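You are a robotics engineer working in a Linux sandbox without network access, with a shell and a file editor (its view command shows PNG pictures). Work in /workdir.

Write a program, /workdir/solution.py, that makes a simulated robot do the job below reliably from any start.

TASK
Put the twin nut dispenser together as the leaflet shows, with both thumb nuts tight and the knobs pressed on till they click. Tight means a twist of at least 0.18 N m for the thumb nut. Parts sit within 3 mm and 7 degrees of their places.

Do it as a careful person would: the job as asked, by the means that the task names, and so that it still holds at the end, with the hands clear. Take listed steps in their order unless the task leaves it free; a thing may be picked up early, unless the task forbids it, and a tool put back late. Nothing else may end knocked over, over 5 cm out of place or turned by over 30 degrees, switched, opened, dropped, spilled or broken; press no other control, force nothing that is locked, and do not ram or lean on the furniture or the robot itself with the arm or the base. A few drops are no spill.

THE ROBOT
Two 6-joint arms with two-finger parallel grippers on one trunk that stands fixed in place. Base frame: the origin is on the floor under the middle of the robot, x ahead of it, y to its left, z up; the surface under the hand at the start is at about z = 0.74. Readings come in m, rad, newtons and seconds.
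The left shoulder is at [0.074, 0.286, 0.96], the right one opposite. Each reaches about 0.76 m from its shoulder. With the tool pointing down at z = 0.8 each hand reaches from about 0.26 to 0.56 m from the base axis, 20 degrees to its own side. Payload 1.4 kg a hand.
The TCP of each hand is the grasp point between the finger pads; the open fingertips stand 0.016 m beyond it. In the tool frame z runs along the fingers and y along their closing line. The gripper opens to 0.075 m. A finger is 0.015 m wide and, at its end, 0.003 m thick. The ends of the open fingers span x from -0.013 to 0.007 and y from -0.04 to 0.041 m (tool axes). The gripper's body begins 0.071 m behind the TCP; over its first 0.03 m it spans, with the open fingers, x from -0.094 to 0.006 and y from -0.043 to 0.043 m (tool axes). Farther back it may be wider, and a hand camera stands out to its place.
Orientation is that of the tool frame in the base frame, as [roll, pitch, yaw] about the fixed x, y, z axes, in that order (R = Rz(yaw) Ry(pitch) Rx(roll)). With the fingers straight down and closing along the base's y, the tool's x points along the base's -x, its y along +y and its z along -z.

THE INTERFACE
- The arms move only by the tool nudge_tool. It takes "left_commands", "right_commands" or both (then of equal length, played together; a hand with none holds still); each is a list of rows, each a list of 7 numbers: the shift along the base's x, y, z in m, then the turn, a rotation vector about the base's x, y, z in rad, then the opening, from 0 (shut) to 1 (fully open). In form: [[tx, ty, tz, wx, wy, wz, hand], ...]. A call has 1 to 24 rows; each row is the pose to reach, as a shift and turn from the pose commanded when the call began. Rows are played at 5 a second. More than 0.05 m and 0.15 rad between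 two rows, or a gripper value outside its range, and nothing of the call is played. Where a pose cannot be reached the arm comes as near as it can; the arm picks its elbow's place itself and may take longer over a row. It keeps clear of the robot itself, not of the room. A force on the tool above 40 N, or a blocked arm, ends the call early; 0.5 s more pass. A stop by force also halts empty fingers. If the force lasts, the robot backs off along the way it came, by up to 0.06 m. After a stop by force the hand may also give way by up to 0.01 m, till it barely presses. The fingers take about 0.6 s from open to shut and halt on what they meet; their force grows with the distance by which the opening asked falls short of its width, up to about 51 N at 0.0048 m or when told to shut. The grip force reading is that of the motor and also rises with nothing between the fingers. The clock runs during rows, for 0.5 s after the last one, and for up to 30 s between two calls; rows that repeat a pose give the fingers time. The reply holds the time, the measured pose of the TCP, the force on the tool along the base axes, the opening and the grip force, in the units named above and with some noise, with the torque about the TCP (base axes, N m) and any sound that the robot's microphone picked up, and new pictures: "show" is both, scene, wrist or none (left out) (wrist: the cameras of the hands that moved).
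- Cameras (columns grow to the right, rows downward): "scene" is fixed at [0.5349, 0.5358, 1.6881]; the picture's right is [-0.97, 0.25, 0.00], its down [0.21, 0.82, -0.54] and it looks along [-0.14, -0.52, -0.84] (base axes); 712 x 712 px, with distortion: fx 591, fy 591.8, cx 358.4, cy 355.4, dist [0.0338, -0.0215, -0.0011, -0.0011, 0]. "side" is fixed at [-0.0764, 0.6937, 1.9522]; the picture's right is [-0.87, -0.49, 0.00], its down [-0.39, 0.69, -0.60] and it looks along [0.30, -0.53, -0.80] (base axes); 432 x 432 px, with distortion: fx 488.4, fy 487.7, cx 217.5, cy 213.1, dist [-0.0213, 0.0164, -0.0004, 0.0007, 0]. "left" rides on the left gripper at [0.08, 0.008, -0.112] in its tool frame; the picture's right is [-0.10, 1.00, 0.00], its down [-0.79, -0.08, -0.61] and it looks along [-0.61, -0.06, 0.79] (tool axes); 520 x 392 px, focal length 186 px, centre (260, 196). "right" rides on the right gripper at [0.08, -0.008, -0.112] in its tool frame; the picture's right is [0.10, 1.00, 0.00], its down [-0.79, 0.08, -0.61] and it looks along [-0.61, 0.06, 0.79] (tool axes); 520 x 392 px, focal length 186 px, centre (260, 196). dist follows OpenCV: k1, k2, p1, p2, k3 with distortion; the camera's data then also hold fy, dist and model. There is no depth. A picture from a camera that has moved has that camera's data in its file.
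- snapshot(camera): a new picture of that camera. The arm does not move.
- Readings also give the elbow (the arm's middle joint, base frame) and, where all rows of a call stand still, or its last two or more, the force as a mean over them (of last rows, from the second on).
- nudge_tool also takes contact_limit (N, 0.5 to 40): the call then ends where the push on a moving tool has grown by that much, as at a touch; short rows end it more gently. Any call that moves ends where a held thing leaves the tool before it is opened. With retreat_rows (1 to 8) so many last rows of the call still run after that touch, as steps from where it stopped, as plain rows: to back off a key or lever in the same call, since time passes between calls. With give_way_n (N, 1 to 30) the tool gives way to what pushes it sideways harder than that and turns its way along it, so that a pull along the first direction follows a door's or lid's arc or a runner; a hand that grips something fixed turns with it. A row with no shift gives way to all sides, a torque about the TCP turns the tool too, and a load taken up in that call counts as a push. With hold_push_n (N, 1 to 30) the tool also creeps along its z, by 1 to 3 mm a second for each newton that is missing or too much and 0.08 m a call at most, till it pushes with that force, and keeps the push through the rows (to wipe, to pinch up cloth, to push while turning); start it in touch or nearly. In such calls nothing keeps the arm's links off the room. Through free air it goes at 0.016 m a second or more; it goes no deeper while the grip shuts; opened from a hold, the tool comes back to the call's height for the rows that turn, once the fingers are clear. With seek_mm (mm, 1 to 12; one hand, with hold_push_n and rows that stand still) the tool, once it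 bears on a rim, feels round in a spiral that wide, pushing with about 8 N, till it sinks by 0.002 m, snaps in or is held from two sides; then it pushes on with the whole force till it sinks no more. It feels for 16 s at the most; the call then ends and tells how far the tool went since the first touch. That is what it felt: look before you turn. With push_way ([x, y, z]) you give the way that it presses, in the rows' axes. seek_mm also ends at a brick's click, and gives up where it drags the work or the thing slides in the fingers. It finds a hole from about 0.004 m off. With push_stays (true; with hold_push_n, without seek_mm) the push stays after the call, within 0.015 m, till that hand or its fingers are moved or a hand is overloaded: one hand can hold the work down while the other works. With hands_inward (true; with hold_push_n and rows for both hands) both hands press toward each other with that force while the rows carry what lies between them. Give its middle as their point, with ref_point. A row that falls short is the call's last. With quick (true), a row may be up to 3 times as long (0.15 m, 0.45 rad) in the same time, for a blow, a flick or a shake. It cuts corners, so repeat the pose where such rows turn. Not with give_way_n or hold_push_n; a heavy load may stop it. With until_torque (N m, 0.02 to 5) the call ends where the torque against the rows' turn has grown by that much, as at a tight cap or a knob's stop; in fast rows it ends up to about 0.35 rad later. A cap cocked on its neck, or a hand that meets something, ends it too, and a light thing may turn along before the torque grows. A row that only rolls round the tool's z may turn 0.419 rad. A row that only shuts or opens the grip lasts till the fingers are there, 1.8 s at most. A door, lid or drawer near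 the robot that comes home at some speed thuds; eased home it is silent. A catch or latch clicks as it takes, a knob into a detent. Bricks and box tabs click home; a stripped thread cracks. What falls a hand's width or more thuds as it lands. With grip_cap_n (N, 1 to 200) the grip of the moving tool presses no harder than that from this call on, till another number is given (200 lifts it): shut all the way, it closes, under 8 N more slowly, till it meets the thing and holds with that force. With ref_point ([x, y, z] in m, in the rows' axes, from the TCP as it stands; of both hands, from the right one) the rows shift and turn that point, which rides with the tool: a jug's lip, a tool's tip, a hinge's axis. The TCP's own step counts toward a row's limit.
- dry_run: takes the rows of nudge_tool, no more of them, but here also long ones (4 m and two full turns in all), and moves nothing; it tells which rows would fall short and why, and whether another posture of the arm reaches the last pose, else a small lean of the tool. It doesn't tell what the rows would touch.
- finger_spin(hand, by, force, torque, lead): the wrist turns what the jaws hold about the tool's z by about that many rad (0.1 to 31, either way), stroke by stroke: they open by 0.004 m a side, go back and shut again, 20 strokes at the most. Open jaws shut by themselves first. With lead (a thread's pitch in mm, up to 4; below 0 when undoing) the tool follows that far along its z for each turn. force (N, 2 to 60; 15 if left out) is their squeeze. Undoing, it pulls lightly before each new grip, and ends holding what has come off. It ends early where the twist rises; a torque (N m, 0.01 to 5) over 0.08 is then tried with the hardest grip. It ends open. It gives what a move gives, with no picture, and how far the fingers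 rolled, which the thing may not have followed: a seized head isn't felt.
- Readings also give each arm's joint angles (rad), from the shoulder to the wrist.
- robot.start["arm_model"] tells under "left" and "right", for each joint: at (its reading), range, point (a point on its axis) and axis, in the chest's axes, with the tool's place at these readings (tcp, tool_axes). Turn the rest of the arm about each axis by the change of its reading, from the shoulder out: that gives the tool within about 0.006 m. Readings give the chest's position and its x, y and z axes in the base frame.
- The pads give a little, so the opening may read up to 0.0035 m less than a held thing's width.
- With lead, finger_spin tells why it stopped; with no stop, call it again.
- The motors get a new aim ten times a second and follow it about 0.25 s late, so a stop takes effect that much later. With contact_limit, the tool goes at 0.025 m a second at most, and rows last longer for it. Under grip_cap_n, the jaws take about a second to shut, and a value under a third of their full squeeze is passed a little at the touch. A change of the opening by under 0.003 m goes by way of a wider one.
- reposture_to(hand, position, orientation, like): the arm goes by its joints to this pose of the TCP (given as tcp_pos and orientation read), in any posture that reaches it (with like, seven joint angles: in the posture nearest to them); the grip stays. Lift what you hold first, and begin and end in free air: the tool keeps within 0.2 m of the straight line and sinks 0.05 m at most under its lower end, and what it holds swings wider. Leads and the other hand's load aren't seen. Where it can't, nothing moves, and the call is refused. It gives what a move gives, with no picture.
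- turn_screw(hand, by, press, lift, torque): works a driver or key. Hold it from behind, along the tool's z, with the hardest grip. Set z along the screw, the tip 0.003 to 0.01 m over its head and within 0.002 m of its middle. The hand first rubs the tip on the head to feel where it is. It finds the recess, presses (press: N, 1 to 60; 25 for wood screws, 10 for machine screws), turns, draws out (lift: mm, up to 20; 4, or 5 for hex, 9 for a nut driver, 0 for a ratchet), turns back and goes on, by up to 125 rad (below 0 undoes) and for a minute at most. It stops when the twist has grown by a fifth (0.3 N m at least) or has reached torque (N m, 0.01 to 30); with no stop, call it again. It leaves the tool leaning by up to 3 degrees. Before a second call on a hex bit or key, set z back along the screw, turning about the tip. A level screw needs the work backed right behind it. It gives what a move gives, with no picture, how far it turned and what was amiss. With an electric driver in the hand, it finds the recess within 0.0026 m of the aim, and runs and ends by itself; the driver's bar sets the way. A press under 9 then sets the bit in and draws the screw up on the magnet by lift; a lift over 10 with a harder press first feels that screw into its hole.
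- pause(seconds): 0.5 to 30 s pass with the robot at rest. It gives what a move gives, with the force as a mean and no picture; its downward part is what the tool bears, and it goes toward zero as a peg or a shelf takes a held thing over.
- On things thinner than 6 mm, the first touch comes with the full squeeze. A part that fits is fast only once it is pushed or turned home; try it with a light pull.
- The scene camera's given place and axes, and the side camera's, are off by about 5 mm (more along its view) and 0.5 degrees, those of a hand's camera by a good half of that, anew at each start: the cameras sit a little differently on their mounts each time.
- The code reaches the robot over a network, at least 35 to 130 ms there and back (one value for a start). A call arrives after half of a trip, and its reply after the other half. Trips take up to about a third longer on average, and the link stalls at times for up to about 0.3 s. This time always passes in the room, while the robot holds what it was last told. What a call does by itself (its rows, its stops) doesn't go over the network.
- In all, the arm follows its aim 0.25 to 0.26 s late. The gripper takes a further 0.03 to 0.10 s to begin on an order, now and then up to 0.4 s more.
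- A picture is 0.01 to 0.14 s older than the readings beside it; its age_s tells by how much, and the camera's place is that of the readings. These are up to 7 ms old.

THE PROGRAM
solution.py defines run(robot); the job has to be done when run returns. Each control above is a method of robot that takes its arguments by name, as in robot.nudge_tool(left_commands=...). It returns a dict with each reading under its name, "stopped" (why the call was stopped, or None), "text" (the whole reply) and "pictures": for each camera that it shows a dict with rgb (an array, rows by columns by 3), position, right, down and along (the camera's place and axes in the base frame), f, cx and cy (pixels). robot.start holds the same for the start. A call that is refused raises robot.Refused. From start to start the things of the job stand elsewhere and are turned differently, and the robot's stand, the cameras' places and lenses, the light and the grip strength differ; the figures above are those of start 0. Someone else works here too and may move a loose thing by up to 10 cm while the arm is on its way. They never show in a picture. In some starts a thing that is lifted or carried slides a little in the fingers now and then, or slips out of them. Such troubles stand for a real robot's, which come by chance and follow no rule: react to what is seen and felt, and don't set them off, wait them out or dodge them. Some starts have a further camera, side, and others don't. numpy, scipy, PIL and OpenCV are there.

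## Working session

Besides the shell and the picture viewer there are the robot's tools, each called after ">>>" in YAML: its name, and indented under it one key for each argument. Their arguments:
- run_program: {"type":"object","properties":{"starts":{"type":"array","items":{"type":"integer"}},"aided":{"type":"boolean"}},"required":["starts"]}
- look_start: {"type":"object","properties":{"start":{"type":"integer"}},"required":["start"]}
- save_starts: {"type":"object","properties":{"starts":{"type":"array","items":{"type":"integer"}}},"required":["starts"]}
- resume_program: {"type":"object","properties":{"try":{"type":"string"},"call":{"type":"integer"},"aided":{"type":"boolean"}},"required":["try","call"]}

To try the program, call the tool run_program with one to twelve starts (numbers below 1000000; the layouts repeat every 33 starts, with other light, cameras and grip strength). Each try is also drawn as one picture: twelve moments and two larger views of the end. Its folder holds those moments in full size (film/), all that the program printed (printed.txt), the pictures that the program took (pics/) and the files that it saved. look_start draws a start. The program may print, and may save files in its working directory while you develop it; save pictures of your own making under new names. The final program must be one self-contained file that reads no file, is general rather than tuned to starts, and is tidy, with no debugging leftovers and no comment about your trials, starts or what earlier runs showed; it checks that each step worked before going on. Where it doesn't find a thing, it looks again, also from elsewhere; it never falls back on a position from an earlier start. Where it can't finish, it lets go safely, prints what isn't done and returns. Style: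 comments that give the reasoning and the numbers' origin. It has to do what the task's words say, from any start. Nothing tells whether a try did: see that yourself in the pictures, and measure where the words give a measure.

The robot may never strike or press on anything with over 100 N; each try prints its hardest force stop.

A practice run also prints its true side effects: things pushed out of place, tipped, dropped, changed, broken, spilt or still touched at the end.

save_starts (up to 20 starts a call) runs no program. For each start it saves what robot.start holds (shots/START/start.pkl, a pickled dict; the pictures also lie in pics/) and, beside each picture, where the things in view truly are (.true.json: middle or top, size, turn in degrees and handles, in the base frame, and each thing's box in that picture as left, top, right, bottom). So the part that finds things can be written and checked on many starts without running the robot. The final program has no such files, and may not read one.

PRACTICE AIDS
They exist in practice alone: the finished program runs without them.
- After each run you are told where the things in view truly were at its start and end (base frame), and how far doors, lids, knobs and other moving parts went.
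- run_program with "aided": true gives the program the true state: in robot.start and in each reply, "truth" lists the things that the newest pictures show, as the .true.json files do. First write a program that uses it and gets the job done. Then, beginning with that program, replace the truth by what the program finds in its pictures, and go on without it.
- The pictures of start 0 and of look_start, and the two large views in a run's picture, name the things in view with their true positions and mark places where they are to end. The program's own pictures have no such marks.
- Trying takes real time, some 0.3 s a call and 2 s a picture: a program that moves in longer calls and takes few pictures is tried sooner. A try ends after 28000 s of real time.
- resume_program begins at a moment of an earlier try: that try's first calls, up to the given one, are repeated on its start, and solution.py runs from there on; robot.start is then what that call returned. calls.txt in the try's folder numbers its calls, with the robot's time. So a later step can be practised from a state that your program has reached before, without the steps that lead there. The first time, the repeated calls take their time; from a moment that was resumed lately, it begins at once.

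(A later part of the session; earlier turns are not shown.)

```bash
cd /workdir; cat src/50_plan.py
```

```text
# ------------------------------------------------------------------ keeping clear

def skin(kind):
    """Points all over a part's boxes, 30 mm apart at the most."""
    return np.vstack([np.stack(np.meshgrid(*[np.linspace(a, b, 2 + int((b - a) / 0.03)) for a, b in box]), -1)
                      .reshape(-1, 3) for box in kind.boxes])


class Room:
    """All that one arm has to keep clear of: the table, the robot, and the bodies but for those left out."""

    def __init__(self, world, arm, without=(), extra=(), other_arm=True):
        self.arm = arm
        placed_kinds = [(b.kind, b.pose()) for b in world.bodies if b not in without and b.root() is not arm]
        boxes = [(T @ frame(box.mean(1)), np.diff(box)[:, 0] / 2, kind.period == 0)
                 for kind, T in [*placed_kinds, *extra] for box in kind.boxes]
        self.poses, self.halves, self.round = (np.array(x) for x in zip(*boxes))
        self.other = next(a.balls(a.q, a.width) for a in world.arms.values() if a is not arm) if other_arm else None

    def distance(self, points):
        """Distance of each point (last axis x, y, z) from the nearest body or the table."""
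        flat = points.reshape(-1, 3)
        least = flat[:, 2] - TABLE
        for T, half, is_round in zip(self.poses, self.halves, self.round):
            extent = abs(T[:3, :3]) @ half + 0.09
            near = np.flatnonzero(np.all(abs(flat - T[:3, 3]) < extent, axis=1))
            if len(near):
                local = (flat[near] - T[:3, 3]) @ T[:3, :3]
                gap = abs(local) - half
                if is_round:
                    gap = np.c_[np.hypot(local[:, 0], local[:, 1]) - half[0], gap[:, 2]]
                outside = np.linalg.norm(np.maximum(gap, 0), axis=1) + np.minimum(gap.max(1), 0)
                least[near] = np.minimum(least[near], outside)
        return least.reshape(points.shape[:-1])

    def clearance(self, q, width, load=None):
        """Free room round the arm at each of the readings q. load is a held part's kind and pose in the tool."""
        centres, radii = self.arm.balls(q, width)
        if load:
            points = apply(self.arm.tool(q) @ load[1], skin(load[0]))
            centres, radii = np.concatenate([centres, points], 1), np.r_[radii, np.zeros(points.shape[1])]
        free = self.distance(centres)
        for box in TRUNK.reshape(-1, 3, 2) * MM:
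            gap = np.maximum(abs(centres - box.mean(1)) - np.diff(box)[:, 0] / 2, 0)
            free = np.minimum(free, np.linalg.norm(gap, axis=2) - 0.01)
        free = (free - radii).min(1)
        if self.other:
            spots, sizes = (x[self.other[1] > 0.011] for x in self.other)
            squares = (centres ** 2).sum(2)[..., None] - 2 * centres @ spots.T + (spots ** 2).sum(1)
            free = np.minimum(free, (np.sqrt(np.maximum(squares, 0)) - sizes - radii[:, None]).min((1, 2)) - 0.015)
        return free


def strain(q, spare):
    """A cost that grows as an arm nears its full reach or a joint's end, and is infinite beyond."""
    margin = np.minimum(q - LIMITS[:, 0], LIMITS[:, 1] - q).min(-1)
    cost = 1.5 * ramp(spare, 0.05, 0.008) ** 2 + 3 * ramp(spare, 0.008, 0.003) + ramp(margin, 0.3, 0.06) ** 2
    cost += 0.08 * q[..., 5] ** 2 + 0.1 * (q[..., 4] - 1.57) ** 2
    return np.where((spare > 0.003) & (margin > 0.06) & (abs(q[..., 0]) < 1.9), cost, np.inf)


def posture_cost(room, poses, shifts, width):
    """The cost of working at each of the tool poses and at these shifts from them.
    Where nothing else will do, the margin round the links may be used up."""
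    q, spare = room.arm.solve(np.array([shifted(poses, shift) for shift in shifts]))
    # A camera that is over the robot's deck does not see the table just beyond it.
    cost = strain(q, spare).max(0) + 2 * (apply(poses, (0.08, 0, -0.112))[:, 0] < TRUNK[0, 1] * MM)
    fit = np.flatnonzero(np.isfinite(cost))
    if len(fit):
        free = room.clearance(q[:, fit].reshape(-1, 6), width).reshape(len(shifts), -1).min(0)
        cost[fit] += np.where(free > -4 * MM, 1.5 * ramp(free, 8 * MM, 0) ** 2 + 6 * ramp(free, MM, -4 * MM), np.inf)
    return cost


def between(a, b, step=0.06):
    return np.linspace(a, b, 2 + int(abs(b - a).max() / step))


def route(room, start, goal, width, load=None):
    """Readings to pass on the way from start to goal: the shortest of some detours that keeps 25 mm clear,
    or as much as the two ends allow. Also gives by how much it falls short of that."""
    arm = room.arm

    def exits(q):
        T = arm.tool(q)
        back = T[:3, 2]
        shifts = [d * way for d in (0.04, 0.09, 0.16) for way in (EZ, -back, (EZ - back) * 0.7, -back * (1, 1, 0))]
        near, spare = arm.solve(np.array([shifted(T, shift) for shift in shifts]))
        raised = [q - (0, a, 0, 0, 0, 0) for a in (0.12, 0.25, 0.45)]
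        folded = [np.r_[q[0], a, b, c, np.pi / 2, q[5] * k] for a, b, c in ((-0.2, 1.75, 1.1), (-0.6, 2.2, 1.0)) for k in (1, 0)]
        return [q, *near[np.isfinite(strain(near, spare))], *raised, *folded]

    ends = arm.tool(np.array([start, goal]))[:, :3, 3]
    given = room.clearance(np.array([start, goal]), width, load)

    def shortfall(a, b):
        q = between(a, b)
        away = np.linalg.norm(arm.tool(q)[:, None, :3, 3] - ends, axis=2)
        needed = np.minimum(0.025, (given - 2 * MM + 0.2 * away).min(1))
        return max((needed - room.clearance(q, width, load)).max(), 0)

    def length(a, b):
        return np.max(abs(b - a) * (1.5, 1.5, 1.2, 1, 1, 1)) + 0.2 * norm(b - a)

    outs = [(q, shortfall(start, q)) for q in exits(start)]
    ins = [(q, shortfall(q, goal)) for q in exits(goal)]
    ways = sorted(((length(start, a) + length(a, b) + length(b, goal) + 300 * max(lack_a, lack_b), i, j)
                   for i, (a, lack_a) in enumerate(outs) for j, (b, lack_b) in enumerate(ins)))
    best = np.inf, None, None
    for cost, i, j in ways:
        if cost >= best[0]:
            break
        lacks = [outs[i][1], shortfall(outs[i][0], ins[j][0]), ins[j][1]]
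        if cost + 300 * lacks[1] < best[0]:
            best = cost + 300 * lacks[1], [start, outs[i][0], ins[j][0], goal], lacks
    # In a tight spot, the two stations are then moved about at random for as long as that helps.
    _, path, lacks = best
    random = np.random.default_rng(0)
    for trial in range(240):
        if max(lacks) < 3 * MM:
            break
        k = 1 + trial % 2
        T = nudged(arm.tool(path[k]), random.random() * random.standard_normal(6) * spread(50, 12))
        q, spare = arm.solve(T)
        if np.isfinite(strain(q, spare)):
            both = [shortfall(path[k - 1], q), shortfall(q, path[k + 1])]
            if norm(both) < norm(lacks[k - 1:k + 1]):
                path[k], lacks[k - 1:k + 1] = q, both
    return path[1:], max(lacks)


# ------------------------------------------------------------------ grips

class Grip:
    """A way to hold a part: the fingers close to width round the point (x, y), with their tips at height tip
    (mm; the part lies as rest says). The fingers point by tilt toward yaw, which is across the closing line.
    clumsy is what it costs to put the part into its seat with this grip."""

    def __init__(self, tip, width, tilt, yaw=90, x=0, y=0, gap=10, clumsy=0.0, rest=np.eye(4)):
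        lean = tilt * DEG
        below = 9 * np.cos(lean) + (7.4 if tilt > 0 else 3) * abs(np.sin(lean))
        self.T = inverse(rest) @ at(x, y, tip + below) @ hinge(2, yaw * DEG) @ hinge(1, -lean) @ DOWN @ inverse(PINCH)
        self.width, self.opening = width * MM, min((width + 2 * gap) * MM, OPEN)
        self.ajar = min(self.opening, self.width + 0.012)
        self.tilt, self.cost, self.clumsy = tilt, ((tilt - 12) / 45) ** 2, clumsy


def leaning(first, last, step=6, **how):
    return [Grip(tilt=tilt, **how) for tilt in range(first, last + 1, step)]


LID_GRIPS = leaning(-6, 66, tip=13.5, width=35.2) + leaning(-6, 66, tip=13.5, width=13, yaw=0)
TICKET_GRIPS = (leaning(-30, 66, tip=24, width=54)
                + [g for yaw in (0, 180) for g in leaning(0, 66, tip=28, width=3.4, yaw=yaw, clumsy=0.5)])
GRIPS = {
    # The stand is held by the plate, once that is screwed on.
    STAND: [g for yaw in (0, 180) for g in leaning(-12, 48, tip=POST_TOP - 4, width=54, yaw=yaw)]
    + [g for yaw in (90, -90) for g in leaning(-12, 48, tip=POST_TOP, width=62.4, yaw=yaw)],
    CUP: leaning(-6, 60, tip=27, width=54),
    # With a finger in each square hole, the plate hangs in balance and the camera sees both studs.
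    PLATE: leaning(-6, 54, tip=2, width=62.4),
    NUT: leaning(0, 54, tip=3.5, width=24.6),
    HOUSING: leaning(-6, 66, tip=44, width=58)
    + [g for x in (-16, 16) for g in leaning(-6, 66, tip=44, width=48, yaw=0, x=x, clumsy=1)],
    # By the two upper vanes: the lower ones leave the fingers no room in the housing.
    WHEEL: leaning(-6, 54, tip=7, width=21.7, gap=8) + leaning(-6, 54, tip=7, width=21.7, gap=8, yaw=-90),
    # Unless the tool leans well over, the knob hides from the camera the shaft that it has to go on.
    KNOB: leaning(-30, 12, tip=3.5, width=28.5, clumsy=5) + leaning(18, 18, tip=3.5, width=28.5, clumsy=0.8)
    + leaning(24, 54, tip=3.5, width=28.5),
    # From a tool that leans far over, the camera no longer has the hopper's foot in view.
    HOPPER: leaning(-6, 48, tip=88, width=55.3, yaw=0) + leaning(54, 54, tip=88, width=55.3, yaw=0, clumsy=2)
    + leaning(60, 78, tip=88, width=55.3, yaw=0, clumsy=8)
    + [g for x in (-41.5, 41.5) for first, last, clumsy in ((-6, 48, 0.5), (54, 66, 8))
       for g in leaning(first, last, tip=88, width=2.5, x=x, gap=12, clumsy=clumsy)],
    RED_LID: LID_GRIPS, GREEN_LID: LID_GRIPS, RED_TICKET: TICKET_GRIPS, GREEN_TICKET: TICKET_GRIPS}
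# Held by its near end, a hopper reaches farthest.
RAKE_GRIPS = leaning(30, 72, tip=88, width=55.3, yaw=0, x=-26)
# Grips (tip, width, y) for each way of lying toppled, from either side. A hopper on its broad side is taken by a wall.
RESCUES = {kind: [g for rest, (tip, width, y) in zip(TOPPLED[kind], places) for yaw in (90, -90) if width
                  for g in leaning(-54, 54, 12, tip=tip, width=width, y=y, yaw=yaw, rest=rest, clumsy=12)]
           for kind, places in {CUP: [(15, 53, -12), (24, 47.5, 0)], NUT: [(3.5, 24.6, -1.7), (3.5, 24.6, -2.5), (1.5, 24.6, 0)],
                                KNOB: [(5, 28.5, 3), (5, 28.5, 0)], HOUSING: [(14, 58, -13), (19, 48, -5), (22, 58, 0)],
                                HOPPER: [(0, 0, 0), (55, 55.3, -25)], RED_TICKET: [(-0.5, 54, -9), (-0.5, 54, 9)],
                                GREEN_TICKET: [(-0.5, 54, -9), (-0.5, 54, 9)]}.items()}


def likenesses(kind):
    """The turns about its z that leave a part as it was."""
    return hinge(2, np.arange(0, 2 * np.pi - 0.01, kind.period or 15 * DEG))


def grip_costs(room, grips, poses, shifts, release):
    """For each grip, the cost of holding a part at the best of these like poses and at shifts from it, and that pose."""
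    costs = np.full((len(grips), len(poses)), np.inf)
    widths = np.array([g.ajar if release else g.opening for g in grips])
    for width in set(widths):
        rows = np.flatnonzero(widths == width)
        tools = np.array([poses @ grips[k].T for k in rows])
        costs[rows] = posture_cost(room, tools.reshape(-1, 4, 4), [0 * EZ, *shifts], width).reshape(len(rows), -1)
    return costs.min(1), poses[costs.argmin(1)]


# ------------------------------------------------------------------ carrying

HOVER = 0.018


class Seat:
    """Where a part belongs on its support, and how far (mm) it travels there after it could first touch.
    The support is a body, the seat of one, or None for the table, over which the part may have to be drawn by drag."""

    def __init__(self, kind, support, local, entry=0, drag=None):
        self.kind, self.support, self.local, self.entry, self.drag, self.body = kind, support, local, entry * MM, drag, None

    @property
    def parent(self):
        return getattr(self.support, "body", None) or self.support

    def pose(self):
        return self.parent.pose() @ self.local if self.parent else self.local

    def shifts(self):
        """Where else the hand has to be able to take the part."""
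        if self.parent:
            return [(self.entry + HOVER) * self.pose()[:3, 2]]
        return [0.035 * EZ] + ([] if self.drag is None else [self.drag / 2, self.drag])

    def offset(self, body):
        return step_of(inverse(self.pose()) @ body.pose())

    def tilt(self, body):
        """How far the body leans out of true; a wheel may turn on its shaft."""
        return norm(self.offset(body)[[3, 5] if self.kind is WHEEL else [3, 4]])


def free_spots(world, body, taboo):
    """Places on the table with room for a body, spread before the two arms. taboo is a point and a distance
    to keep from it."""
    reach = body.kind.radius if body.fallen else np.linalg.norm(body.kind.mesh.points[:, :2], axis=1).max()
    x0, x1, y0, y1 = world.table
    front = max(x0, 0.19) + min(reach, 0.05) + 0.015
    grid = np.mgrid[front:0.6:0.015, max(y0 + 0.1, -0.6):min(y1 - 0.1, 0.6):0.015].reshape(2, -1).T
    others = np.vstack([apply(b.pose(), skin(b.kind))[:, :2] for b in world.bodies if b is not body])
    free = KDTree(others).query(grid)[0]
    if taboo:
        free = np.minimum(free, np.linalg.norm(grid - taboo[0][:2], axis=1) - taboo[1])
    spots = []
    for wish in (0.36, 0), (0.27, 0), (0.36, 0.16), (0.36, -0.16), (0.42, 0.35), (0.42, -0.35), (0.52, 0.2), (0.52, -0.2):
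        cost = np.linalg.norm(grid - wish, axis=1) / 0.1 + 2 * ramp(free - reach, 0.06, 0.012) + 99 * (free - reach < 0.012)
        if cost.min() < 9 and all(norm(grid[cost.argmin()] - spot) > 0.04 for spot in spots):
            spots.append(grid[cost.argmin()])
    return spots


class Carriage:
    """Plans how a part gets to its seat: by which arm and grip, and where it is put down to be taken anew."""

    def __init__(self, world, body, shunned=(), grips=None):
        self.world, self.body, self.place = world, body, Seat(body.kind, None, body.pose())
        self.grips = grips or GRIPS[body.kind] + RESCUES.get(body.kind, []) * body.fallen
        self.holds = [(arm, grip) for arm in world.arms.values() for grip in self.grips]
        self.own = np.array([grip.cost + 0.4 * shunned.count((body, arm, grip)) for arm, grip in self.holds])
        self.taking, self.here = self.suppose().costs(self.place)

    def suppose(self, without=(), extra=()):
        """From now on the costs are those without some bodies, and with extra shapes."""
        self.rooms = [Room(self.world, arm, [self.body, *without], extra, other_arm=False) for arm in self.world.arms.values()]
        return self

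    def costs(self, seat):
        """For each hold, the cost of taking the part from a seat or bringing it there, and its best like pose."""
        pose, kind = seat.pose(), self.body.kind
        tables = [grip_costs(room, self.grips, pose @ likenesses(kind), seat.shifts(), bool(seat.parent)) for room in self.rooms]
        costs, poses = (np.concatenate(column) for column in zip(*tables))
        if seat.parent:
            costs += [grip.clumsy for _, grip in self.holds]
        elif pose[2, 2] < 0.9 and seat is not self.place:
            costs += 1
        if any(norm(b.middle() - apply(pose, kind.middle)) < 0.012 for b in self.world.bodies if b is not self.body):
            costs += np.inf
        return costs, poses

    def ease(self, *seats):
        return sum(self.costs(seat)[0].min() for seat in seats)

    def direct(self, seat):
        return (self.taking + self.own + self.costs(seat)[0]).min()

    def stations(self, taboo=None, toppled=False):
        """Seats on the table; a part that has fallen may have to be turned over in steps."""
        kind, spots, seats = self.body.kind, free_spots(self.world, self.body, taboo), []
        for rest in rests(kind, toppled):
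            period = kind.period if abs(rest[2, 2]) > 0.9 else 2 * np.pi
            seats += [Seat(kind, None, planar(x, y, TABLE, yaw) @ rest) for x, y in spots[:8 if rest[2, 2] > 0.9 else 3]
                      for yaw in np.arange(0, period - 0.01 if period else 0.1, 30 * DEG)]
        return seats

    def first_leg(self, goals, detour=np.inf, pockets=()):
        """The first leg of the best way to one of the goals: its cost, arm and grip, the like pose to take the part
        at, the one to bring it to, and that seat. detour is the cost of putting it down at a station on the way."""
        seats, tables = list(goals), [self.costs(seat) for seat in goals]
        costs = np.array([table[0] for table in tables])
        # Of several goals, those are better that leave more ways to take the part again.
        onward = np.minimum(costs, 3).mean(1)
        onward -= onward.min()
        if (self.taking + self.own + costs).min() > detour + 0.5 and np.isfinite(self.taking).any():
            seats += [*pockets, *self.stations(toppled=self.body.pose()[2, 2] < 0.9)]
            tables += [self.costs(seat) for seat in seats[len(goals):]]
            costs, onward = np.array([table[0] for table in tables]), np.r_[onward, [np.inf] * (len(seats) - len(goals))]
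            for _ in range(3):
                onward = np.minimum(onward, detour + (costs + self.own + (costs + onward[:, None]).min(0)).min(1))
        total = self.taking + self.own + costs + onward[:, None]
        i, k = np.unravel_index(total.argmin(), total.shape)
        return total[i, k], *self.holds[k], self.here[k], tables[i][1][k], seats[i]
```

```bash
cd /workdir; cat src/40_world.py src/20_parts.py
```

```text
# ------------------------------------------------------------------ the robot's picture of the room

# Large things first: what they explain of a picture is not mistaken for a smaller one.
KIT = [STAND, LEAFLET, PLATE, RED_LID, GREEN_LID, HOUSING, HOUSING, WHEEL, WHEEL, HOPPER, HOPPER, RACK, CUP, CUP,
       KNOB, KNOB, NUT, NUT]
# These run along the table, to within so many degrees.
FACING = {LEAFLET: 0, STAND: 49, RACK: 49}
# These are modelled only well enough to keep clear of them.
SCENERY = LEAFLET, RACK


class World:
    LOST, SURE = 0.22, 0.62

    def __init__(self, start):
        self.belief = Belief()
        self.arms = {name: self.belief.add(Arm(name, start), Arm.PRIOR) for name in ("left", "right")}
        for arm in self.arms.values():
            self.drift(arm, np.inf)
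        self.cameras, self.woods, self.table = {}, {}, None
        self.kit = [self.belief.add(Body(kind, np.eye(4)), np.zeros(6)) for kind in KIT]
        self.stand, self.rack = self.of(STAND)[0], self.of(RACK)[0]
        for kind, x in (GREEN_TICKET, -43), (RED_TICKET, 43):
            self.kit.append(self.belief.add(Body(kind, at(x, 0, 8), self.rack), spread((3, 1, 0.3), (2, 0.2, 1.5))))

    @property
    def bodies(self):
        """Those whose place is known."""
        return [body for body in self.kit if body.root().trust]

    def of(self, kind):
        return [body for body in self.kit if body.kind is kind]

    def missing(self, trust=0):
        return [body for body in self.kit if not body.parent and body.trust <= trust]

    def drift(self, arm, way):
        """After the tool has gone this way (m), less is known of its wobble."""
        kept = np.exp(-way / 0.15)
        slot = slice(arm.slot.start + 15, arm.slot.stop)
        P = self.belief.P
        P[slot] *= kept
        P[:, slot] *= kept
        P[slot, slot] += np.diag(Arm.WOBBLE ** 2 * (1 - kept ** 2))
        arm.errors[15:] *= kept

    def read(self, reply):
        for arm in self.arms.values():
            before = arm.told
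            arm.read(reply)
            step = difference(arm.told, before)
            self.drift(arm, norm(step[:3]) + 0.2 * norm(step[3:]))

    def lay(self, body, pose, shift, turn):
        """The body lies on the table at about this pose (mm, degrees)."""
        body.parent, body.local = None, pose
        self.belief.forget(body, spread((shift, shift, 0.2), (0.1, 0.1, turn)), frame(body.middle()))

    def mislay(self, body):
        """The body has fallen, somewhere near its last place."""
        self.lay(body, planar(*body.middle()[:2], TABLE + body.kind.rest, 0), 30, 0)
        body.trust, body.fallen = 0, True

    def take(self, arm, body, grip):
        """The body is between the pads now, and has squared itself to them."""
        tool = arm.pose()
        self.belief.attach(body, arm, body.pose())
        self.belief.loosen(body, spread((0.5, 5, 0.3), (4, 1, 8)), tool)
        self.belief.impose(body, tool @ inverse(grip.T), spread((np.inf, 0.8, np.inf), (1, np.inf, 1)), tool)
        arm.held, arm.grip, arm.target = body, grip, None

    def stir(self, body, size=1.0):
        """The body may have slid: between the pads, in its seat or on the table."""
        if isinstance(body.parent, Arm):
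            # It slides where its weight or a seat pushes it, and swings about the line between the pads.
            pinch = body.parent.pose() @ PINCH
            self.belief.loosen(body, size * spread(0.5, (2, 9, 2)), pinch)
            self.belief.loosen(body, np.sqrt(size) * spread((0, 0, 5), 0), frame(pinch[:3, 3]))
            self.belief.loosen(body, size * spread((0, 0, 2), 0))
        elif body.parent:
            self.belief.loosen(body, size * spread(3.5, 4))
        else:
            turn = min(10, 0.4 / body.kind.radius)
            self.belief.loosen(body, size * spread((8, 8, 0), (0, 0, turn)), frame(body.middle()))

    def view(self, name, picture):
        view, arm = View(picture), self.arms.get(name)
        if name not in self.cameras:
            # How far the cameras sit from their told places is given with the robot's description.
            mount = Node(inverse(arm.told) @ view.T, arm) if arm else Node(view.T)
            self.cameras[name] = self.belief.add(mount, spread(2.7, 0.3) if arm else spread((5, 5, 9), 0.5))
        view.camera = self.cameras[name]
        view.T = view.camera.pose()
        view.blockers = [TRUNK_SHAPE] + [shape for other in self.arms.values() for shape in other.shapes(other is arm)]
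        wood = view.wood_colour()
        if wood is not None:
            self.woods[name] = wood
        view.classify(self.woods.get(name, np.array([165, 153, 122])))
        return view

    def fit(self, view, fingers=False):
        """Fits the bodies to a view. Gives, for each that it should show, how well it bears the body out and how
        much that counts."""
        shown = [body for body in self.bodies if self.in_view(view, body)]
        fitted, blockers = [body for body in shown if body.kind not in SCENERY], view.blockers
        if fingers:
            meshes = [kind.mesh for kind in FINGERS]
            view.blockers = [s for s in blockers if s[0] not in meshes or norm(s[1][:3, 3] - view.T[:3, 3]) > 0.17]
            fitted += view.camera.parent.fingers()
        fit = Fit(self.belief, view, fitted, [body for body in shown if body not in fitted])
        view.blockers, seen, weight = blockers, {}, {}
        for body in [body for body in shown if body in fit.support]:
            colour, visible = colours(view, body.kind, body.pose(), [b.shape() for b in shown if b is not body])
            if visible > 0.25:
                seen[body] = fit.support[body] * ramp(colour, 0.1, 0.45)
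                weight[body] = 0.6 * ramp(visible, 0.3, 0.8) * ramp(fit.length[body], 0, 120)
        return seen, weight

    def absorb(self, name, picture, watched=(), fingers=False):
        """Takes in a picture. The watched bodies are sought farther off if they do not fit where they were."""
        view = self.view(name, picture)
        seen, weight = self.fit(view, fingers)
        arm = self.arms.get(name)
        slid = [body for body in watched if seen.get(body, 1) < (max(0.6, arm.fitted - 0.12) if arm and body is arm.held else 0.6)]
        for body in slid:
            self.stir(body)
        if slid:
            seen, weight = self.fit(view, fingers)
        if arm:
            arm.fitted = seen.get(arm.held, 0)
        # A picture that fits nothing may be at fault itself.
        if any(quality > Fit.GOOD and body.root() is not view.camera.root() for body, quality in seen.items()):
            for body in seen:
                judged = self.rack if body.parent is self.rack else body
                if judged.trust and not judged.parent:
                    judged.trust += weight[body] * (seen[body] - judged.trust) * (1 if judged is body else 0.5)
                    judged.trust *= judged.trust > self.LOST
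        return view, seen

    @staticmethod
    def in_view(view, body):
        local = apply(inverse(view.T), body.middle())
        size = view.f * body.kind.radius / max(local[2], 0.02)
        return local[2] > -body.kind.radius and size > 6 and view.inside(view.pixels(local), -1.5 * size - 15)

    def with_load(self, body):
        """One shape for a body and all that it carries."""
        parts = [(b.kind, inverse(body.pose()) @ b.pose()) for b in self.kit if b.root() is body]
        if len(parts) == 1:
            return body.kind
        return Kind(body.kind.name, [placed(solid, frame(T[:3, 3] / MM, T[:3, :3])) for kind, T in parts for solid in kind.solids])

    def refit(self, view, bodies):
        fitted = [body for body in self.bodies if body.root() in bodies and body.kind not in SCENERY]
        if fitted:
            Fit(self.belief, view, fitted, [body for body in self.bodies if body not in fitted])

    def review(self, view, body):
        """Corrects a bare body on the table if a close view shows that it lies otherwise. Tells whether it did."""
        if body.parent or self.with_load(body) is not body.kind or not (body.fallen or body.kind.name in RIVALS):
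            return False
        search = Search(view, self.table, [b.shape() for b in self.bodies if b is not body])
        if body.fallen:
            region = np.repeat(body.middle()[:2], 2) + np.tile((-0.03, 0.03), 2)
            quality, pose = search.find(body.kind, region, rests(body.kind, True), most=5)
            wrong = quality > max(Fit.GOOD, search.check(body.kind, body.pose())[0] + 0.06)
        else:
            quality, pose = search.settle(body.kind, body.pose())
            wrong = quality > Fit.GOOD and norm(difference(pose, body.pose())[3:]) > 1
        if wrong:
            self.lay(body, pose, 3, 3)
            self.refit(view, [body])
        return wrong

    def discover(self, view, least):
        """Places the missing bodies that fit the view at least so well, and doubtful ones that fit better elsewhere."""
        if self.table is None:
            self.table = view.table()
        search, found = None, []
        for body in self.missing(self.SURE):
            if body is not self.stand and not self.stand.trust:
                break
            if body.trust and body.kind in (STAND, LEAFLET):
                continue
            search = search or Search(view, self.table, [b.shape() for b in self.bodies])
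            kind, region, limit = self.with_load(body), self.table.copy(), FACING.get(body.kind)
            yaws = None if limit is None else (np.arange(-limit, limit + 1, 7) - 90) * DEG
            (x, y), ways = self.stand.pose()[:2, 3], rests(body.kind, body.fallen)
            if kind is LEAFLET:
                # It stands behind the stand. Its white is that of the wall, so only the wood round it places it.
                quality, pose = Search(view, (-9, 9, -9, 9), search.known).find(
                    kind, (x + 0.06, x + 0.25, y - 0.25, y + 0.25), ways, yaws, most=1)
            else:
                # Farther along the table lies somebody else's work.
                region[2:] = np.clip(region[2:], y - 0.7, y + 0.7) if self.stand.trust else region[2:]
                quality, pose = search.find(kind, region, ways, yaws, refuted=body.refuted)
            # These three have colours and sizes that nothing else has.
            quality = np.sqrt(quality) if body.kind in FACING else quality
            if quality > max(least, body.trust + 0.2):
                self.lay(body, pose, 12, 6 if kind.period or body.fallen else 0)
                body.trust = quality
                found.append(body)
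                search.explain([(kind.mesh, pose)])
        self.refit(view, found)


# ------------------------------------------------------------------ the kit
# Sizes are in mm, measured by fitting these models to pictures of the kit. Each part's axes are those that it
# has in the finished dispenser, seen from the front: x to the right, y to the back, z up from its underside.

ALONG_Y = turned(-90 * DEG * EX)
STUD, STATION = 118, 48
DECK, POST_TOP, PLATE_TOP, STUD_TOP = 16, 88, 98, 110


def stand_solids():
    yield stack(BLACK, [(269.5, 112, 3.5), (269.5, 112, DECK - 1.2), (267, 109.5, DECK)], 0, -11.6)
    for s in -1, 1:
        yield stack(ORANGE, [(22, 72, DECK), (22, 52, POST_TOP)], s * STUD)
        yield lathe(METAL, [(3, POST_TOP), (3, STUD_TOP - 1), (2, STUD_TOP)], s * STUD, n=16)
        yield lathe(BLACK, [(27.5, DECK), (27.5, 22.7), (23.4, 22.7), (23.4, DECK)], s * STATION, tube=True)
        yield stack(BLACK, [(61, 11, DECK), (61, 11, 26), (57, 7, 26), (57, 7, DECK)], s * STATION, -57, True)


def plate_solids():
    for s in -1, 1:
        yield loft(METAL, *[rectangle(85, 54, z, s * 42.5) for z in (0, 9.8)],
                   *[rectangle(33.2, 33.2, z, s * STATION) for z in (9.8, 0)], tube=True)
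        yield loft(METAL, *[rectangle(46, 54, z, s * 108, n=16) for z in (0, 9.8)],
                   *[circle(3.6, z, s * STUD, n=16) for z in (9.8, 0)], tube=True)


def housing_solids():
    yield stack(BLACK, [(27, 27, 0), (31.8, 31.8, 2), (31.8, 31.8, 23), (57.8, 47.8, 23), (57.8, 47.8, 36)])
    yield block(VAGUE, -25, 25, -20, 20, 36, 37)
    # The notched walls, section by section; their top is chamfered on the outside.
    top = [(-28.9, 61.4), (-27.4, 63.3), (-7.7, 63.3), (-6.6, 61.4), (-4.31, 57.2), (-4.3, 45.8)]
    sections = [np.array([(x, 19.9, 36), (x, 23.9, 36), (x, 23.9, min(z - 0.01, 61.4)), (x, 22.4 if z > 62 else 23.9, z),
                          (x, 19.9, z)]) for x, z in top + [(-x, z) for x, z in top[::-1]]]
    side = [rectangle(w, 39.8, z, 24.9 + w / 2) for w, z in ((4, 36), (4, 61.4), (2.5, 63.3))]
    for T in hinge(2, [0, np.pi]):
        yield placed(loft(BLACK, *sections), T)
        yield placed(loft(BLACK, *side), T)


def wheel_solids():
    """The wheel's origin is on its shaft, in the middle of the vanes."""
    solids = [lathe(WHITE, [(2.8, -44.7), (4.1, -43.2), (4.1, -18.2)], n=16), lathe(WHITE, [(4.1, 18.2), (4.1, 27.2)], n=16),
              lathe(BLUE, [(7.8, -18.2), (7.8, 18.2)], n=16)]
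    solids += [placed(block(BLUE, -19.8, 19.8, -1.3, 1.3, -18.2, 18.2), turned(k * 60 * DEG * EZ)) for k in range(3)]
    return [placed(solid, ALONG_Y) for solid in solids]


def hopper_solids():
    yield stack(CLEAR, [(64.8, 54.2, 0), (64.8, 54.2, 7.3), (85.5, 55.3, 39.4), (85.5, 55.3, 103.8)])
    yield stack(WHITE, [(85.8, 55.4, 103.8), (85.8, 55.4, 108.1), (85, 54.6, 108.1), (85, 54.6, 103.8)], tube=True)


def lid_solids(colour):
    yield stack(colour, [(74, 43.6, 0), (78.2, 47.8, 2), (78.2, 47.8, 8.5), (87.5, 56.7, 8.5), (87.5, 56.7, 11.8),
                         (35, 12.8, 11.8), (35, 12.8, 26.7), (33.4, 11.2, 27.7)])


def ticket_solids(colour):
    yield block(colour, -27.1, 27.1, -1.7, 1.7, 0, 42)
    yield block(YELLOW, 1.2, 23.7, -1.75, 0, 15.5, 37.2)


def leaflet_solids():
    """An A3 sheet that leans back by 30 degrees, and the foot that it stands on."""
    yield placed(block(WHITE, -210, 210, 0, 3, 0, 298), hinge(0, -30 * DEG, (0, 0, 2)))
    yield block(VAGUE, -210, 210, 10, 190, 0, 3)
    yield stack(VAGUE, [(300, 170, 3), (300, 10, 200)], 0, 125)


class Kind:
    """A part's shape, and the boxes (x0, x1, y0, y1, z0, z1) that the robot keeps clear of.

    period is the turn about z after which it looks the same (0: it is round); rest is the height of its origin
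    where it is laid out."""

    def __init__(self, name, solids, boxes=None, period=360, rest=0):
        self.name, self.solids, self.period, self.rest = name, list(solids), period * DEG, rest * MM
        self.mesh = Mesh(*self.solids)
        self.boxes = np.array(boxes).reshape(-1, 3, 2) * MM if boxes else np.c_[self.mesh.low, self.mesh.high][None]
        self.middle = (self.mesh.low + self.mesh.high) / 2
        self.radius = norm(self.mesh.high - self.mesh.low) / 2
        self.specks, self.speck_stuff = self.mesh.specks(48)


STAND = Kind("stand", stand_solids(), [
    (-135, 135, -68, 45, 0, 16), (-78, 78, -63, 28, 16, 26), (107, 129, -36, 36, 16, 52), (-129, -107, -36, 36, 16, 52),
    (107, 129, -31, 31, 52, 88), (-129, -107, -31, 31, 52, 88), (115, 121, -3, 3, 88, 110), (-121, -115, -3, 3, 88, 110)])
PLATE = Kind("bridge plate", plate_solids(), period=180)
CUP = Kind("cup", [lathe(WHITE, [(22, 0), (22.4, 8), (27.25, 41.6), (24.7, 41.6), (20, 4)], n=32)], period=0)
NUT = Kind("thumb nut", [lathe(BLACK, [(12.8, 5.4), (12.8, 15.4), (3.2, 15.9), (3.2, 5.4)], tube=True),
                         lathe(WOOD, [(6.9, 0), (6.9, 5.4)], n=16)], period=0)
HOUSING = Kind("housing", housing_solids(), [
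    (-15, 15, -15, 15, 0, 23), (-29, 29, -24, 24, 23, 40), (-29, -25, -24, 24, 40, 63), (25, 29, -24, 24, 40, 63),
    (-29, 29, -24, -20, 40, 63), (-29, 29, 20, 24, 40, 63)], 180)
WHEEL = Kind("paddle wheel", wheel_solids(), [(-20, 20, -19, 19, -18, 18), (-4, 4, -45, 27, -4, 4)], rest=17.8)
KNOB = Kind("knob", [lathe(ORANGE, [(15, 0), (15, 12.1), (13.3, 12.6), (13.3, 17.1), (12.6, 18)])], period=0)
HOPPER = Kind("hopper", hopper_solids(),
              [(-33, 33, -28, 28, 0, 10), (-38, 38, -28, 28, 10, 24), (-43, 43, -28, 28, 24, 108)], 180)
LID_BOXES = [(-38, 38, -23, 23, 0, 8), (-44, 44, -28.5, 28.5, 8, 12), (-17, 17, -6, 6, 12, 27)]
RED_LID = Kind("red lid", lid_solids(RED), LID_BOXES, 180)
GREEN_LID = Kind("green lid", lid_solids(GREEN), LID_BOXES, 180)
RED_TICKET = Kind("red ticket", ticket_solids(RED))
GREEN_TICKET = Kind("green ticket", ticket_solids(GREEN))
RACK = Kind("ticket rack", [block(VAGUE, -77, 77, -18, -3, 0, 18), block(VAGUE, -77, 77, 3, 18, 0, 18)])
LEAFLET = Kind("leaflet", leaflet_solids(), [(-210, 210, 0.577 * z, 190, z, z + 26) for z in range(0, 260, 26)])
TICKETS, LIDS = (RED_TICKET, GREEN_TICKET), (RED_LID, GREEN_LID)


def lying(kind, tip, spin=0):
    """A part on the table with its middle over the origin, spun about its z and then tipped about x (degrees)."""
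    T = hinge(0, tip * DEG) @ hinge(2, spin * DEG)
    return shifted(T, -apply(T, kind.middle) * (1, 1, 0) - apply(T, kind.mesh.points)[:, 2].min() * EZ)


# The other ways in which parts come to rest after a fall. The cup's and the nut's angles are those of their flanks.
TOPPLED = {kind: [lying(kind, *turn) for turn in turns] for kind, turns in {
    CUP: [(83,), (180,)], NUT: [(42.5,), (90,), (180,)], KNOB: [(90,), (180,)], HOUSING: [(90,), (90, 90), (180,)],
    HOPPER: [(90,), (90, 90)], RED_TICKET: [(90,), (-90,)], GREEN_TICKET: [(90,), (-90,)]}.items()}


def rests(kind, fallen):
    """The ways in which a part may lie on the table. A ticket cannot stand there."""
    return [frame(kind.rest * EZ)] * (kind not in TICKETS) + (TOPPLED.get(kind, []) if fallen else [])
```

```bash
cd /workdir; cat src/60_motion.py src/65_eyes.py
```

```text
# ------------------------------------------------------------------ moving

# Commands stay inside the joints' ranges, and short of the straight elbow.
COMMANDS = np.maximum(LIMITS[:, 0] + 0.004, (-9, -9, 0.28, -9, -9, -9)), LIMITS[:, 1] - 0.004
# The joints' turn (rad) in one row at the usual speed.
PACE = np.array([0.1, 0.1, 0.13, 0.16, 0.16, 0.16])
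SUBSETS = [np.flatnonzero([k >> j & 1 for j in range(6)]) for k in range(1, 64)]


def row_lengths(arm, q, shift, turn):
    """The tool's steps between readings q, in rows that may shift and turn by so much."""
    tools = links(arm.side, q)[5]
    shifts = np.linalg.norm(np.diff(tools[:, :3, 3], axis=0), axis=1)
    turns = Rotation.from_matrix(tools[1:, :3, :3] @ tools[:-1, :3, :3].transpose(0, 2, 1)).magnitude()
    return np.maximum(shifts / shift, turns / turn)


class Trouble(Exception):
    """A step did not work out."""


class Mover:
    """Moves the arms through readings, and keeps the world's picture up to date."""

    def __init__(self, robot, world):
        self.robot, self.world = robot, world
        self.reply, self.pictures, self.heard = robot.start, dict(robot.start["pictures"]), ""

    def send(self, commands, openings, **options):
        """One call that plays joint commands and openings, both given arm by arm."""
        rows = {arm.name + "_commands": self.rows(arm, commands[arm], openings[arm]).tolist() for arm in commands}
        try:
            self.reply = self.robot.nudge_tool(**rows, **options)
        except self.robot.Refused as refusal:
            raise Trouble("a move was refused (%s)" % refusal)
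        self.world.read(self.reply)
        self.pictures = dict(self.reply.get("pictures") or {})
        self.heard += str(self.reply.get("heard", ""))
        for arm in commands:
            arm.command, arm.opening = commands[arm][-1], openings[arm][-1]
        if self.reply["stopped"] or "out of reach" in self.reply["text"]:
            self.world.read(self.robot.pause(seconds=0.5))
            for arm in commands:
                arm.command, arm.astray = arm.q + arm.sag, True
            raise Trouble(self.reply["stopped"] or "the arm fell short")
        if any(arm.held and not arm.holds() for arm in commands):
            raise Trouble("the fingers are empty")

    @staticmethod
    def rows(arm, commands, openings):
        tools = links(arm.side, np.vstack([arm.command, *commands]))[5]
        steps = np.array([difference(T, tools[0]) for T in tools])
        for before, step in zip(steps, steps[1:]):
            # Past half a turn, the rotation vector has to grow on instead of flipping over.
            if before[3:] @ step[3:] < -4:
                step[3:] *= 1 - 2 * np.pi / norm(step[3:])
        return np.c_[steps[1:], np.clip(np.asarray(openings) / OPEN, 0, 1)]

    def play(self, arm, commands, openings=None, show="none", **options):
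        """Plays joint commands, in as many calls as they need."""
        scale = 3 if options.get("quick") else 1
        openings = np.broadcast_to(arm.opening if openings is None else openings, len(commands))
        commands = np.vstack([arm.command, *np.clip(commands, *COMMANDS)])
        parts = np.ceil(row_lengths(arm, commands, 0.048 * scale, 0.146 * scale) + 1e-9).astype(int)
        commands = np.vstack([np.linspace(a, b, n + 1)[1:] for a, b, n in zip(commands, commands[1:], parts)])
        openings = np.repeat(openings, parts)
        while len(commands):
            # Rotation vectors lie the farther apart the longer they are.
            turns = self.rows(arm, commands[:24], openings[:24])[:, 3:6]
            long = np.linalg.norm(np.diff(turns, axis=0), axis=1) > 0.149 * scale
            count = long.argmax() + 1 if long.any() else len(turns)
            if 8 < count < len(commands) < count + 3:
                count -= 3
            self.send({arm: commands[:count]}, {arm: openings[:count]}, show=show if count == len(commands) else "none", **options)
            commands, openings = commands[count:], openings[count:]

    @staticmethod
    def paced(arm, stations, speed):
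        """Readings row by row along straight lines between the stations; speed is a share of the most allowed."""
        fine = np.vstack([between(a, b, 0.02) for a, b in zip(stations, stations[1:])])
        steps = np.maximum(row_lengths(arm, fine, 0.036, 0.105), (abs(np.diff(fine, axis=0)) / PACE).max(1))
        time = np.r_[0, np.cumsum(steps / speed + 1e-9)]
        # The first and the last row are the shorter, to ease the arm in and out.
        count = int(np.ceil(time[-1] + (time[-1] > 1.5)))
        weights = np.ones(count)
        weights[[0, -1]] = 0.5 if count > 2 else 1
        ticks = np.cumsum(weights) / weights.sum() * time[-1]
        return np.array([np.interp(ticks, time, joint) for joint in fine.T]).T

    @staticmethod
    def led(arm, path):
        """Commands for a path of readings: each joint's leads by its friction, in the way that it has to go."""
        commands, place, ways = [], arm.q.copy(), np.zeros(6)
        for q in path:
            moving = abs(q - place) > 1.5e-3
            ways, place = np.where(moving, np.sign(q - place), ways), np.where(moving, q, place)
            commands.append(place + ways * arm.band + arm.sag + arm.load)
        return np.array(commands)

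    @staticmethod
    def learn(arm, ways):
        """A joint that came to rest in free air, going one way, shows its sag plus or minus its friction."""
        for j in np.flatnonzero(ways):
            h = np.array([1, ways[j]])
            P = arm.doubt[j] + np.diag([(0.12 * BAND[j]) ** 2, (0.08 * BAND[j]) ** 2])
            gain = P @ h / (h @ P @ h + SCATTER[j] ** 2)
            miss = np.clip(arm.command[j] - arm.q[j] - arm.sag[j] - ways[j] * arm.band[j], -2 * BAND[j], 2 * BAND[j])
            arm.sag[j] = np.clip(arm.sag[j] + gain[0] * miss, -0.06, 0.06)
            arm.band[j] = np.clip(arm.band[j] + gain[1] * miss, 0.5 * BAND[j], 1.8 * BAND[j])
            arm.doubt[j] = P - np.outer(gain, h @ P)

    def follow(self, arm, stations, speed=1.0, free=True, **options):
        path = np.vstack([arm.q, self.paced(arm, [arm.q, *stations], speed)])
        commands = self.led(arm, path[1:])
        # A picture is a little older than the readings, so the arm has to be at rest before it.
        self.play(arm, np.vstack([commands, commands[-1]]) if "show" in options else commands, **options)
        last = path[-1] - path[-2]
        self.learn(arm, free * np.sign(last) * (abs(last) > 1.5e-3))

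    def regain(self, arm):
        """Finds the commanded pose again: joints that have all just moved trail it by their friction."""
        arm.unlearn()
        ways = np.sign(LIMITS.mean(1) - arm.q)
        self.play(arm, arm.command + np.outer((0.03, 0.06, 0.08), ways))
        arm.command = arm.q + ways * BAND

    def line(self, arm, *goals, speed=0.4, **options):
        """Takes the tool straight through true poses."""
        poses = [nudged(a, difference(b, a) * t) for a, b in zip([arm.pose(), *goals], goals) for t in np.linspace(0.2, 1, 5)]
        self.follow(arm, np.clip(arm.solve(np.array(poses))[0], *COMMANDS), speed, **options)

    def steer(self, arm, goal, held, slack, stroke=None, gap=0.0, tries=4):
        """Takes a pose that rides on the tool (held) to within slack of a goal; tells how far from it that was.

        A joint that moves stops a little off its aim, so only those joints move that mend more than they spoil.
        With a stroke (joint turns), it is the end of that stroke that counts, and the pose waits a gap above it."""
        first = None
        for _ in range(tries):
            pose = arm.pose() @ held
            J, M = arm.steering(pose), np.eye(6)
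            if stroke is not None:
                M[:, 2] = -(J @ stroke) / (J @ stroke)[2]
                M[2, 2] = 1
            miss = M @ step_of(inverse(goal) @ pose) - (0, 0, gap, 0, 0, 0)
            first = norm(miss[:3]) if first is None else first
            miss, J = miss / slack, M @ J / slack[:, None]
            best, change = miss @ miss - 0.5, np.zeros(6)
            for joints in SUBSETS:
                A = J[:, joints]
                turn = np.linalg.solve(A.T @ A + np.eye(len(joints)) * 60, -A.T @ miss)
                cost = np.sum((miss + A @ turn) ** 2) + np.sum((A * SCATTER[joints]) ** 2) + 60 * turn @ turn
                if cost < best:
                    best, change = cost, turn @ np.eye(6)[joints]
            if miss @ miss < 1.5 or abs(change).max() < 1.5e-3:
                break
            self.follow(arm, [arm.q + change], 0.3)
        return first

    def travel(self, arm, goal, opening=None, **options):
        """Takes the tool to a true pose, round all that stands in the way."""
        load = (arm.held.kind, arm.held.local) if arm.held else None
        stations, lack = route(Room(self.world, arm), arm.q, arm.solve(goal)[0], max(arm.width, opening or 0), load)
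        if lack > 0.018:
            raise Trouble("no free way for the %s arm" % arm.name)
        # A slower arm cuts its corners less.
        self.follow(arm, stations, 1 - 0.6 * ramp(lack, 0.003, 0.012), openings=opening, **options)

    def withdraw(self, arm, distance=0.045, **options):
        """Takes the open fingers away from what they held, along the clearest line."""
        T, room = arm.pose(), Room(self.world, arm)
        ways = [way / norm(way) for way in (EZ, EZ - T[:3, 2], -T[:3, 2], 0.01 * EZ - T[:3, 2] * (1, 1, 0))]

        def worth(way):
            q, spare = arm.solve(np.array([shifted(T, t * distance * way) for t in (0.2, 0.4, 0.7, 1)]))
            return np.minimum(room.clearance(q, arm.width), 0.01).sum() - 0.02 * min(strain(q, spare).max() / 4, 1)

        self.line(arm, shifted(T, distance * max(ways, key=worth)), speed=0.5, **options)

    def both(self, goals, **options):
        """Takes the two empty hands straight to their goals, high over the table."""
        ends = {arm: angles(arm.side, goal)[0] for arm, goal in zip(self.world.arms.values(), goals)}
        count = max(len(self.paced(arm, [arm.q, q], 1)) for arm, q in ends.items())
        commands = {arm: self.led(arm, np.linspace(arm.q, q, count + 1)[1:]) for arm, q in ends.items()}
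        for rows in np.array_split(np.arange(count), 1 + count // 22):
            self.send({arm: commands[arm][rows] for arm in ends}, {arm: [OPEN] * len(rows) for arm in ends},
                      **(options if rows[-1] == count - 1 else {"show": "none"}))

    def fingers(self, arm, opening, **options):
        self.play(arm, [arm.command], opening, **options)


# ------------------------------------------------------------------ looking

def polar(arm, azimuth, radius, height, tilt):
    """A tool pose in front of an arm's foot; the azimuth (degrees) counts away from the other arm."""
    return (frame(arm.foot * (1, 1, 0)) @ hinge(2, -arm.side * azimuth * DEG) @ frame((radius, 0, height))
            @ hinge(1, -tilt * DEG) @ DOWN)


# From these poses the hands' cameras cover the table, and pass 0.1 m above the tallest part.
SURVEY = [(-45, 0.30, 1.0, 0), (-15, 0.36, 1.02, 12), (10, 0.24, 0.98, -5), (30, 0.36, 1.02, 12), (60, 0.30, 1.0, 0)]
PARK = 35, 0.2, 1.05, 10


class Eyes(Mover):
    def look(self, camera, *watched, fingers=False):
        """Takes in the last reply's picture from this camera, or else a new one."""
        picture = self.pictures.pop(camera, None) or self.robot.snapshot(camera=camera)["pictures"][camera]
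        self.view, seen = self.world.absorb(camera, picture, watched, fingers)
        return seen

    def park(self, *arms):
        for arm in arms:
            if norm(arm.pose()[:3, 3] - polar(arm, *PARK)[:3, 3]) > 0.05:
                self.travel(arm, polar(arm, *PARK))

    def use(self, arm):
        """Gets the other arm out of the way."""
        self.park(*[other for other in self.world.arms.values() if other is not arm])

    def overview(self, least):
        """Searches the pictures of the fixed cameras."""
        for camera in "scene", "side":
            if camera in self.robot.start["pictures"]:
                self.look(camera)
                self.world.discover(self.view, least)

    def tour(self, least, done=lambda: False):
        """Searches the table with both hands' cameras."""
        arms = self.world.arms
        for poses in zip(SURVEY, SURVEY[::-1]):
            if not done():
                self.both([polar(arm, *pose) for arm, pose in zip(arms.values(), poses)], show="wrist")
                for name in arms:
                    self.look(name, fingers=True)
                    self.world.discover(self.view, least)

    def inspect(self, point, least):
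        """Searches round a point of the table from close by."""
        arm = min(self.world.arms.values(), key=lambda a: norm((point - a.foot)[:2]))
        x, y, _ = point - arm.foot
        self.use(arm)
        # The camera looks 37 degrees ahead of the fingers.
        pose = polar(arm, np.clip(-arm.side * np.arctan2(y, x) / DEG, -80, 80), np.clip(np.hypot(x, y) - 0.12, 0.2, 0.44), 0.94, 0)
        room = Room(self.world, arm)
        for rise in 0, 0.05, 0.1:
            if room.clearance(arm.solve(shifted(pose, rise * EZ)[None])[0], OPEN)[0] > 0.03:
                self.travel(arm, shifted(pose, rise * EZ), OPEN, show="wrist")
                self.look(arm.name)
                self.world.discover(self.view, least)
                break

    def survey(self):
        """The first look round: it finds the kit, and shows how the arms and cameras differ from their readings."""
        world = self.world
        self.overview(0.55)
        for name in world.arms:
            self.look(name, fingers=True)
        self.both([polar(arm, *PARK) for arm in world.arms.values()], show="scene")
        self.overview(0.55)
        self.tour(0.55)
        self.locate([world.stand])
        # Only small features tell the stand's front from its back.
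        self.inspect(world.stand.middle(), 0.55)
        world.review(self.view, world.stand)
        for body in world.missing(world.SURE):
            if 0 < body.trust <= world.SURE and body.kind not in SCENERY:
                self.inspect(body.middle(), 0.55)

    def locate(self, bodies, needed=True):
        """Looks until these bodies are found: where they were last, from the fixed cameras, then all over."""
        world = self.world

        def lost():
            return [body.root() for body in bodies if not body.root().trust]

        for least in 0.55, 0.42, 0.3:
            for body in lost():
                if body in lost() and body.middle()[2] > TABLE / 2:
                    body.fallen |= least < 0.5
                    self.inspect(body.middle(), least)
            if lost():
                self.park(*world.arms.values())
                self.overview(least)
                self.tour(least, lambda: not lost())
        if needed and lost():
            raise Trouble("cannot find the " + lost()[0].kind.name)
```

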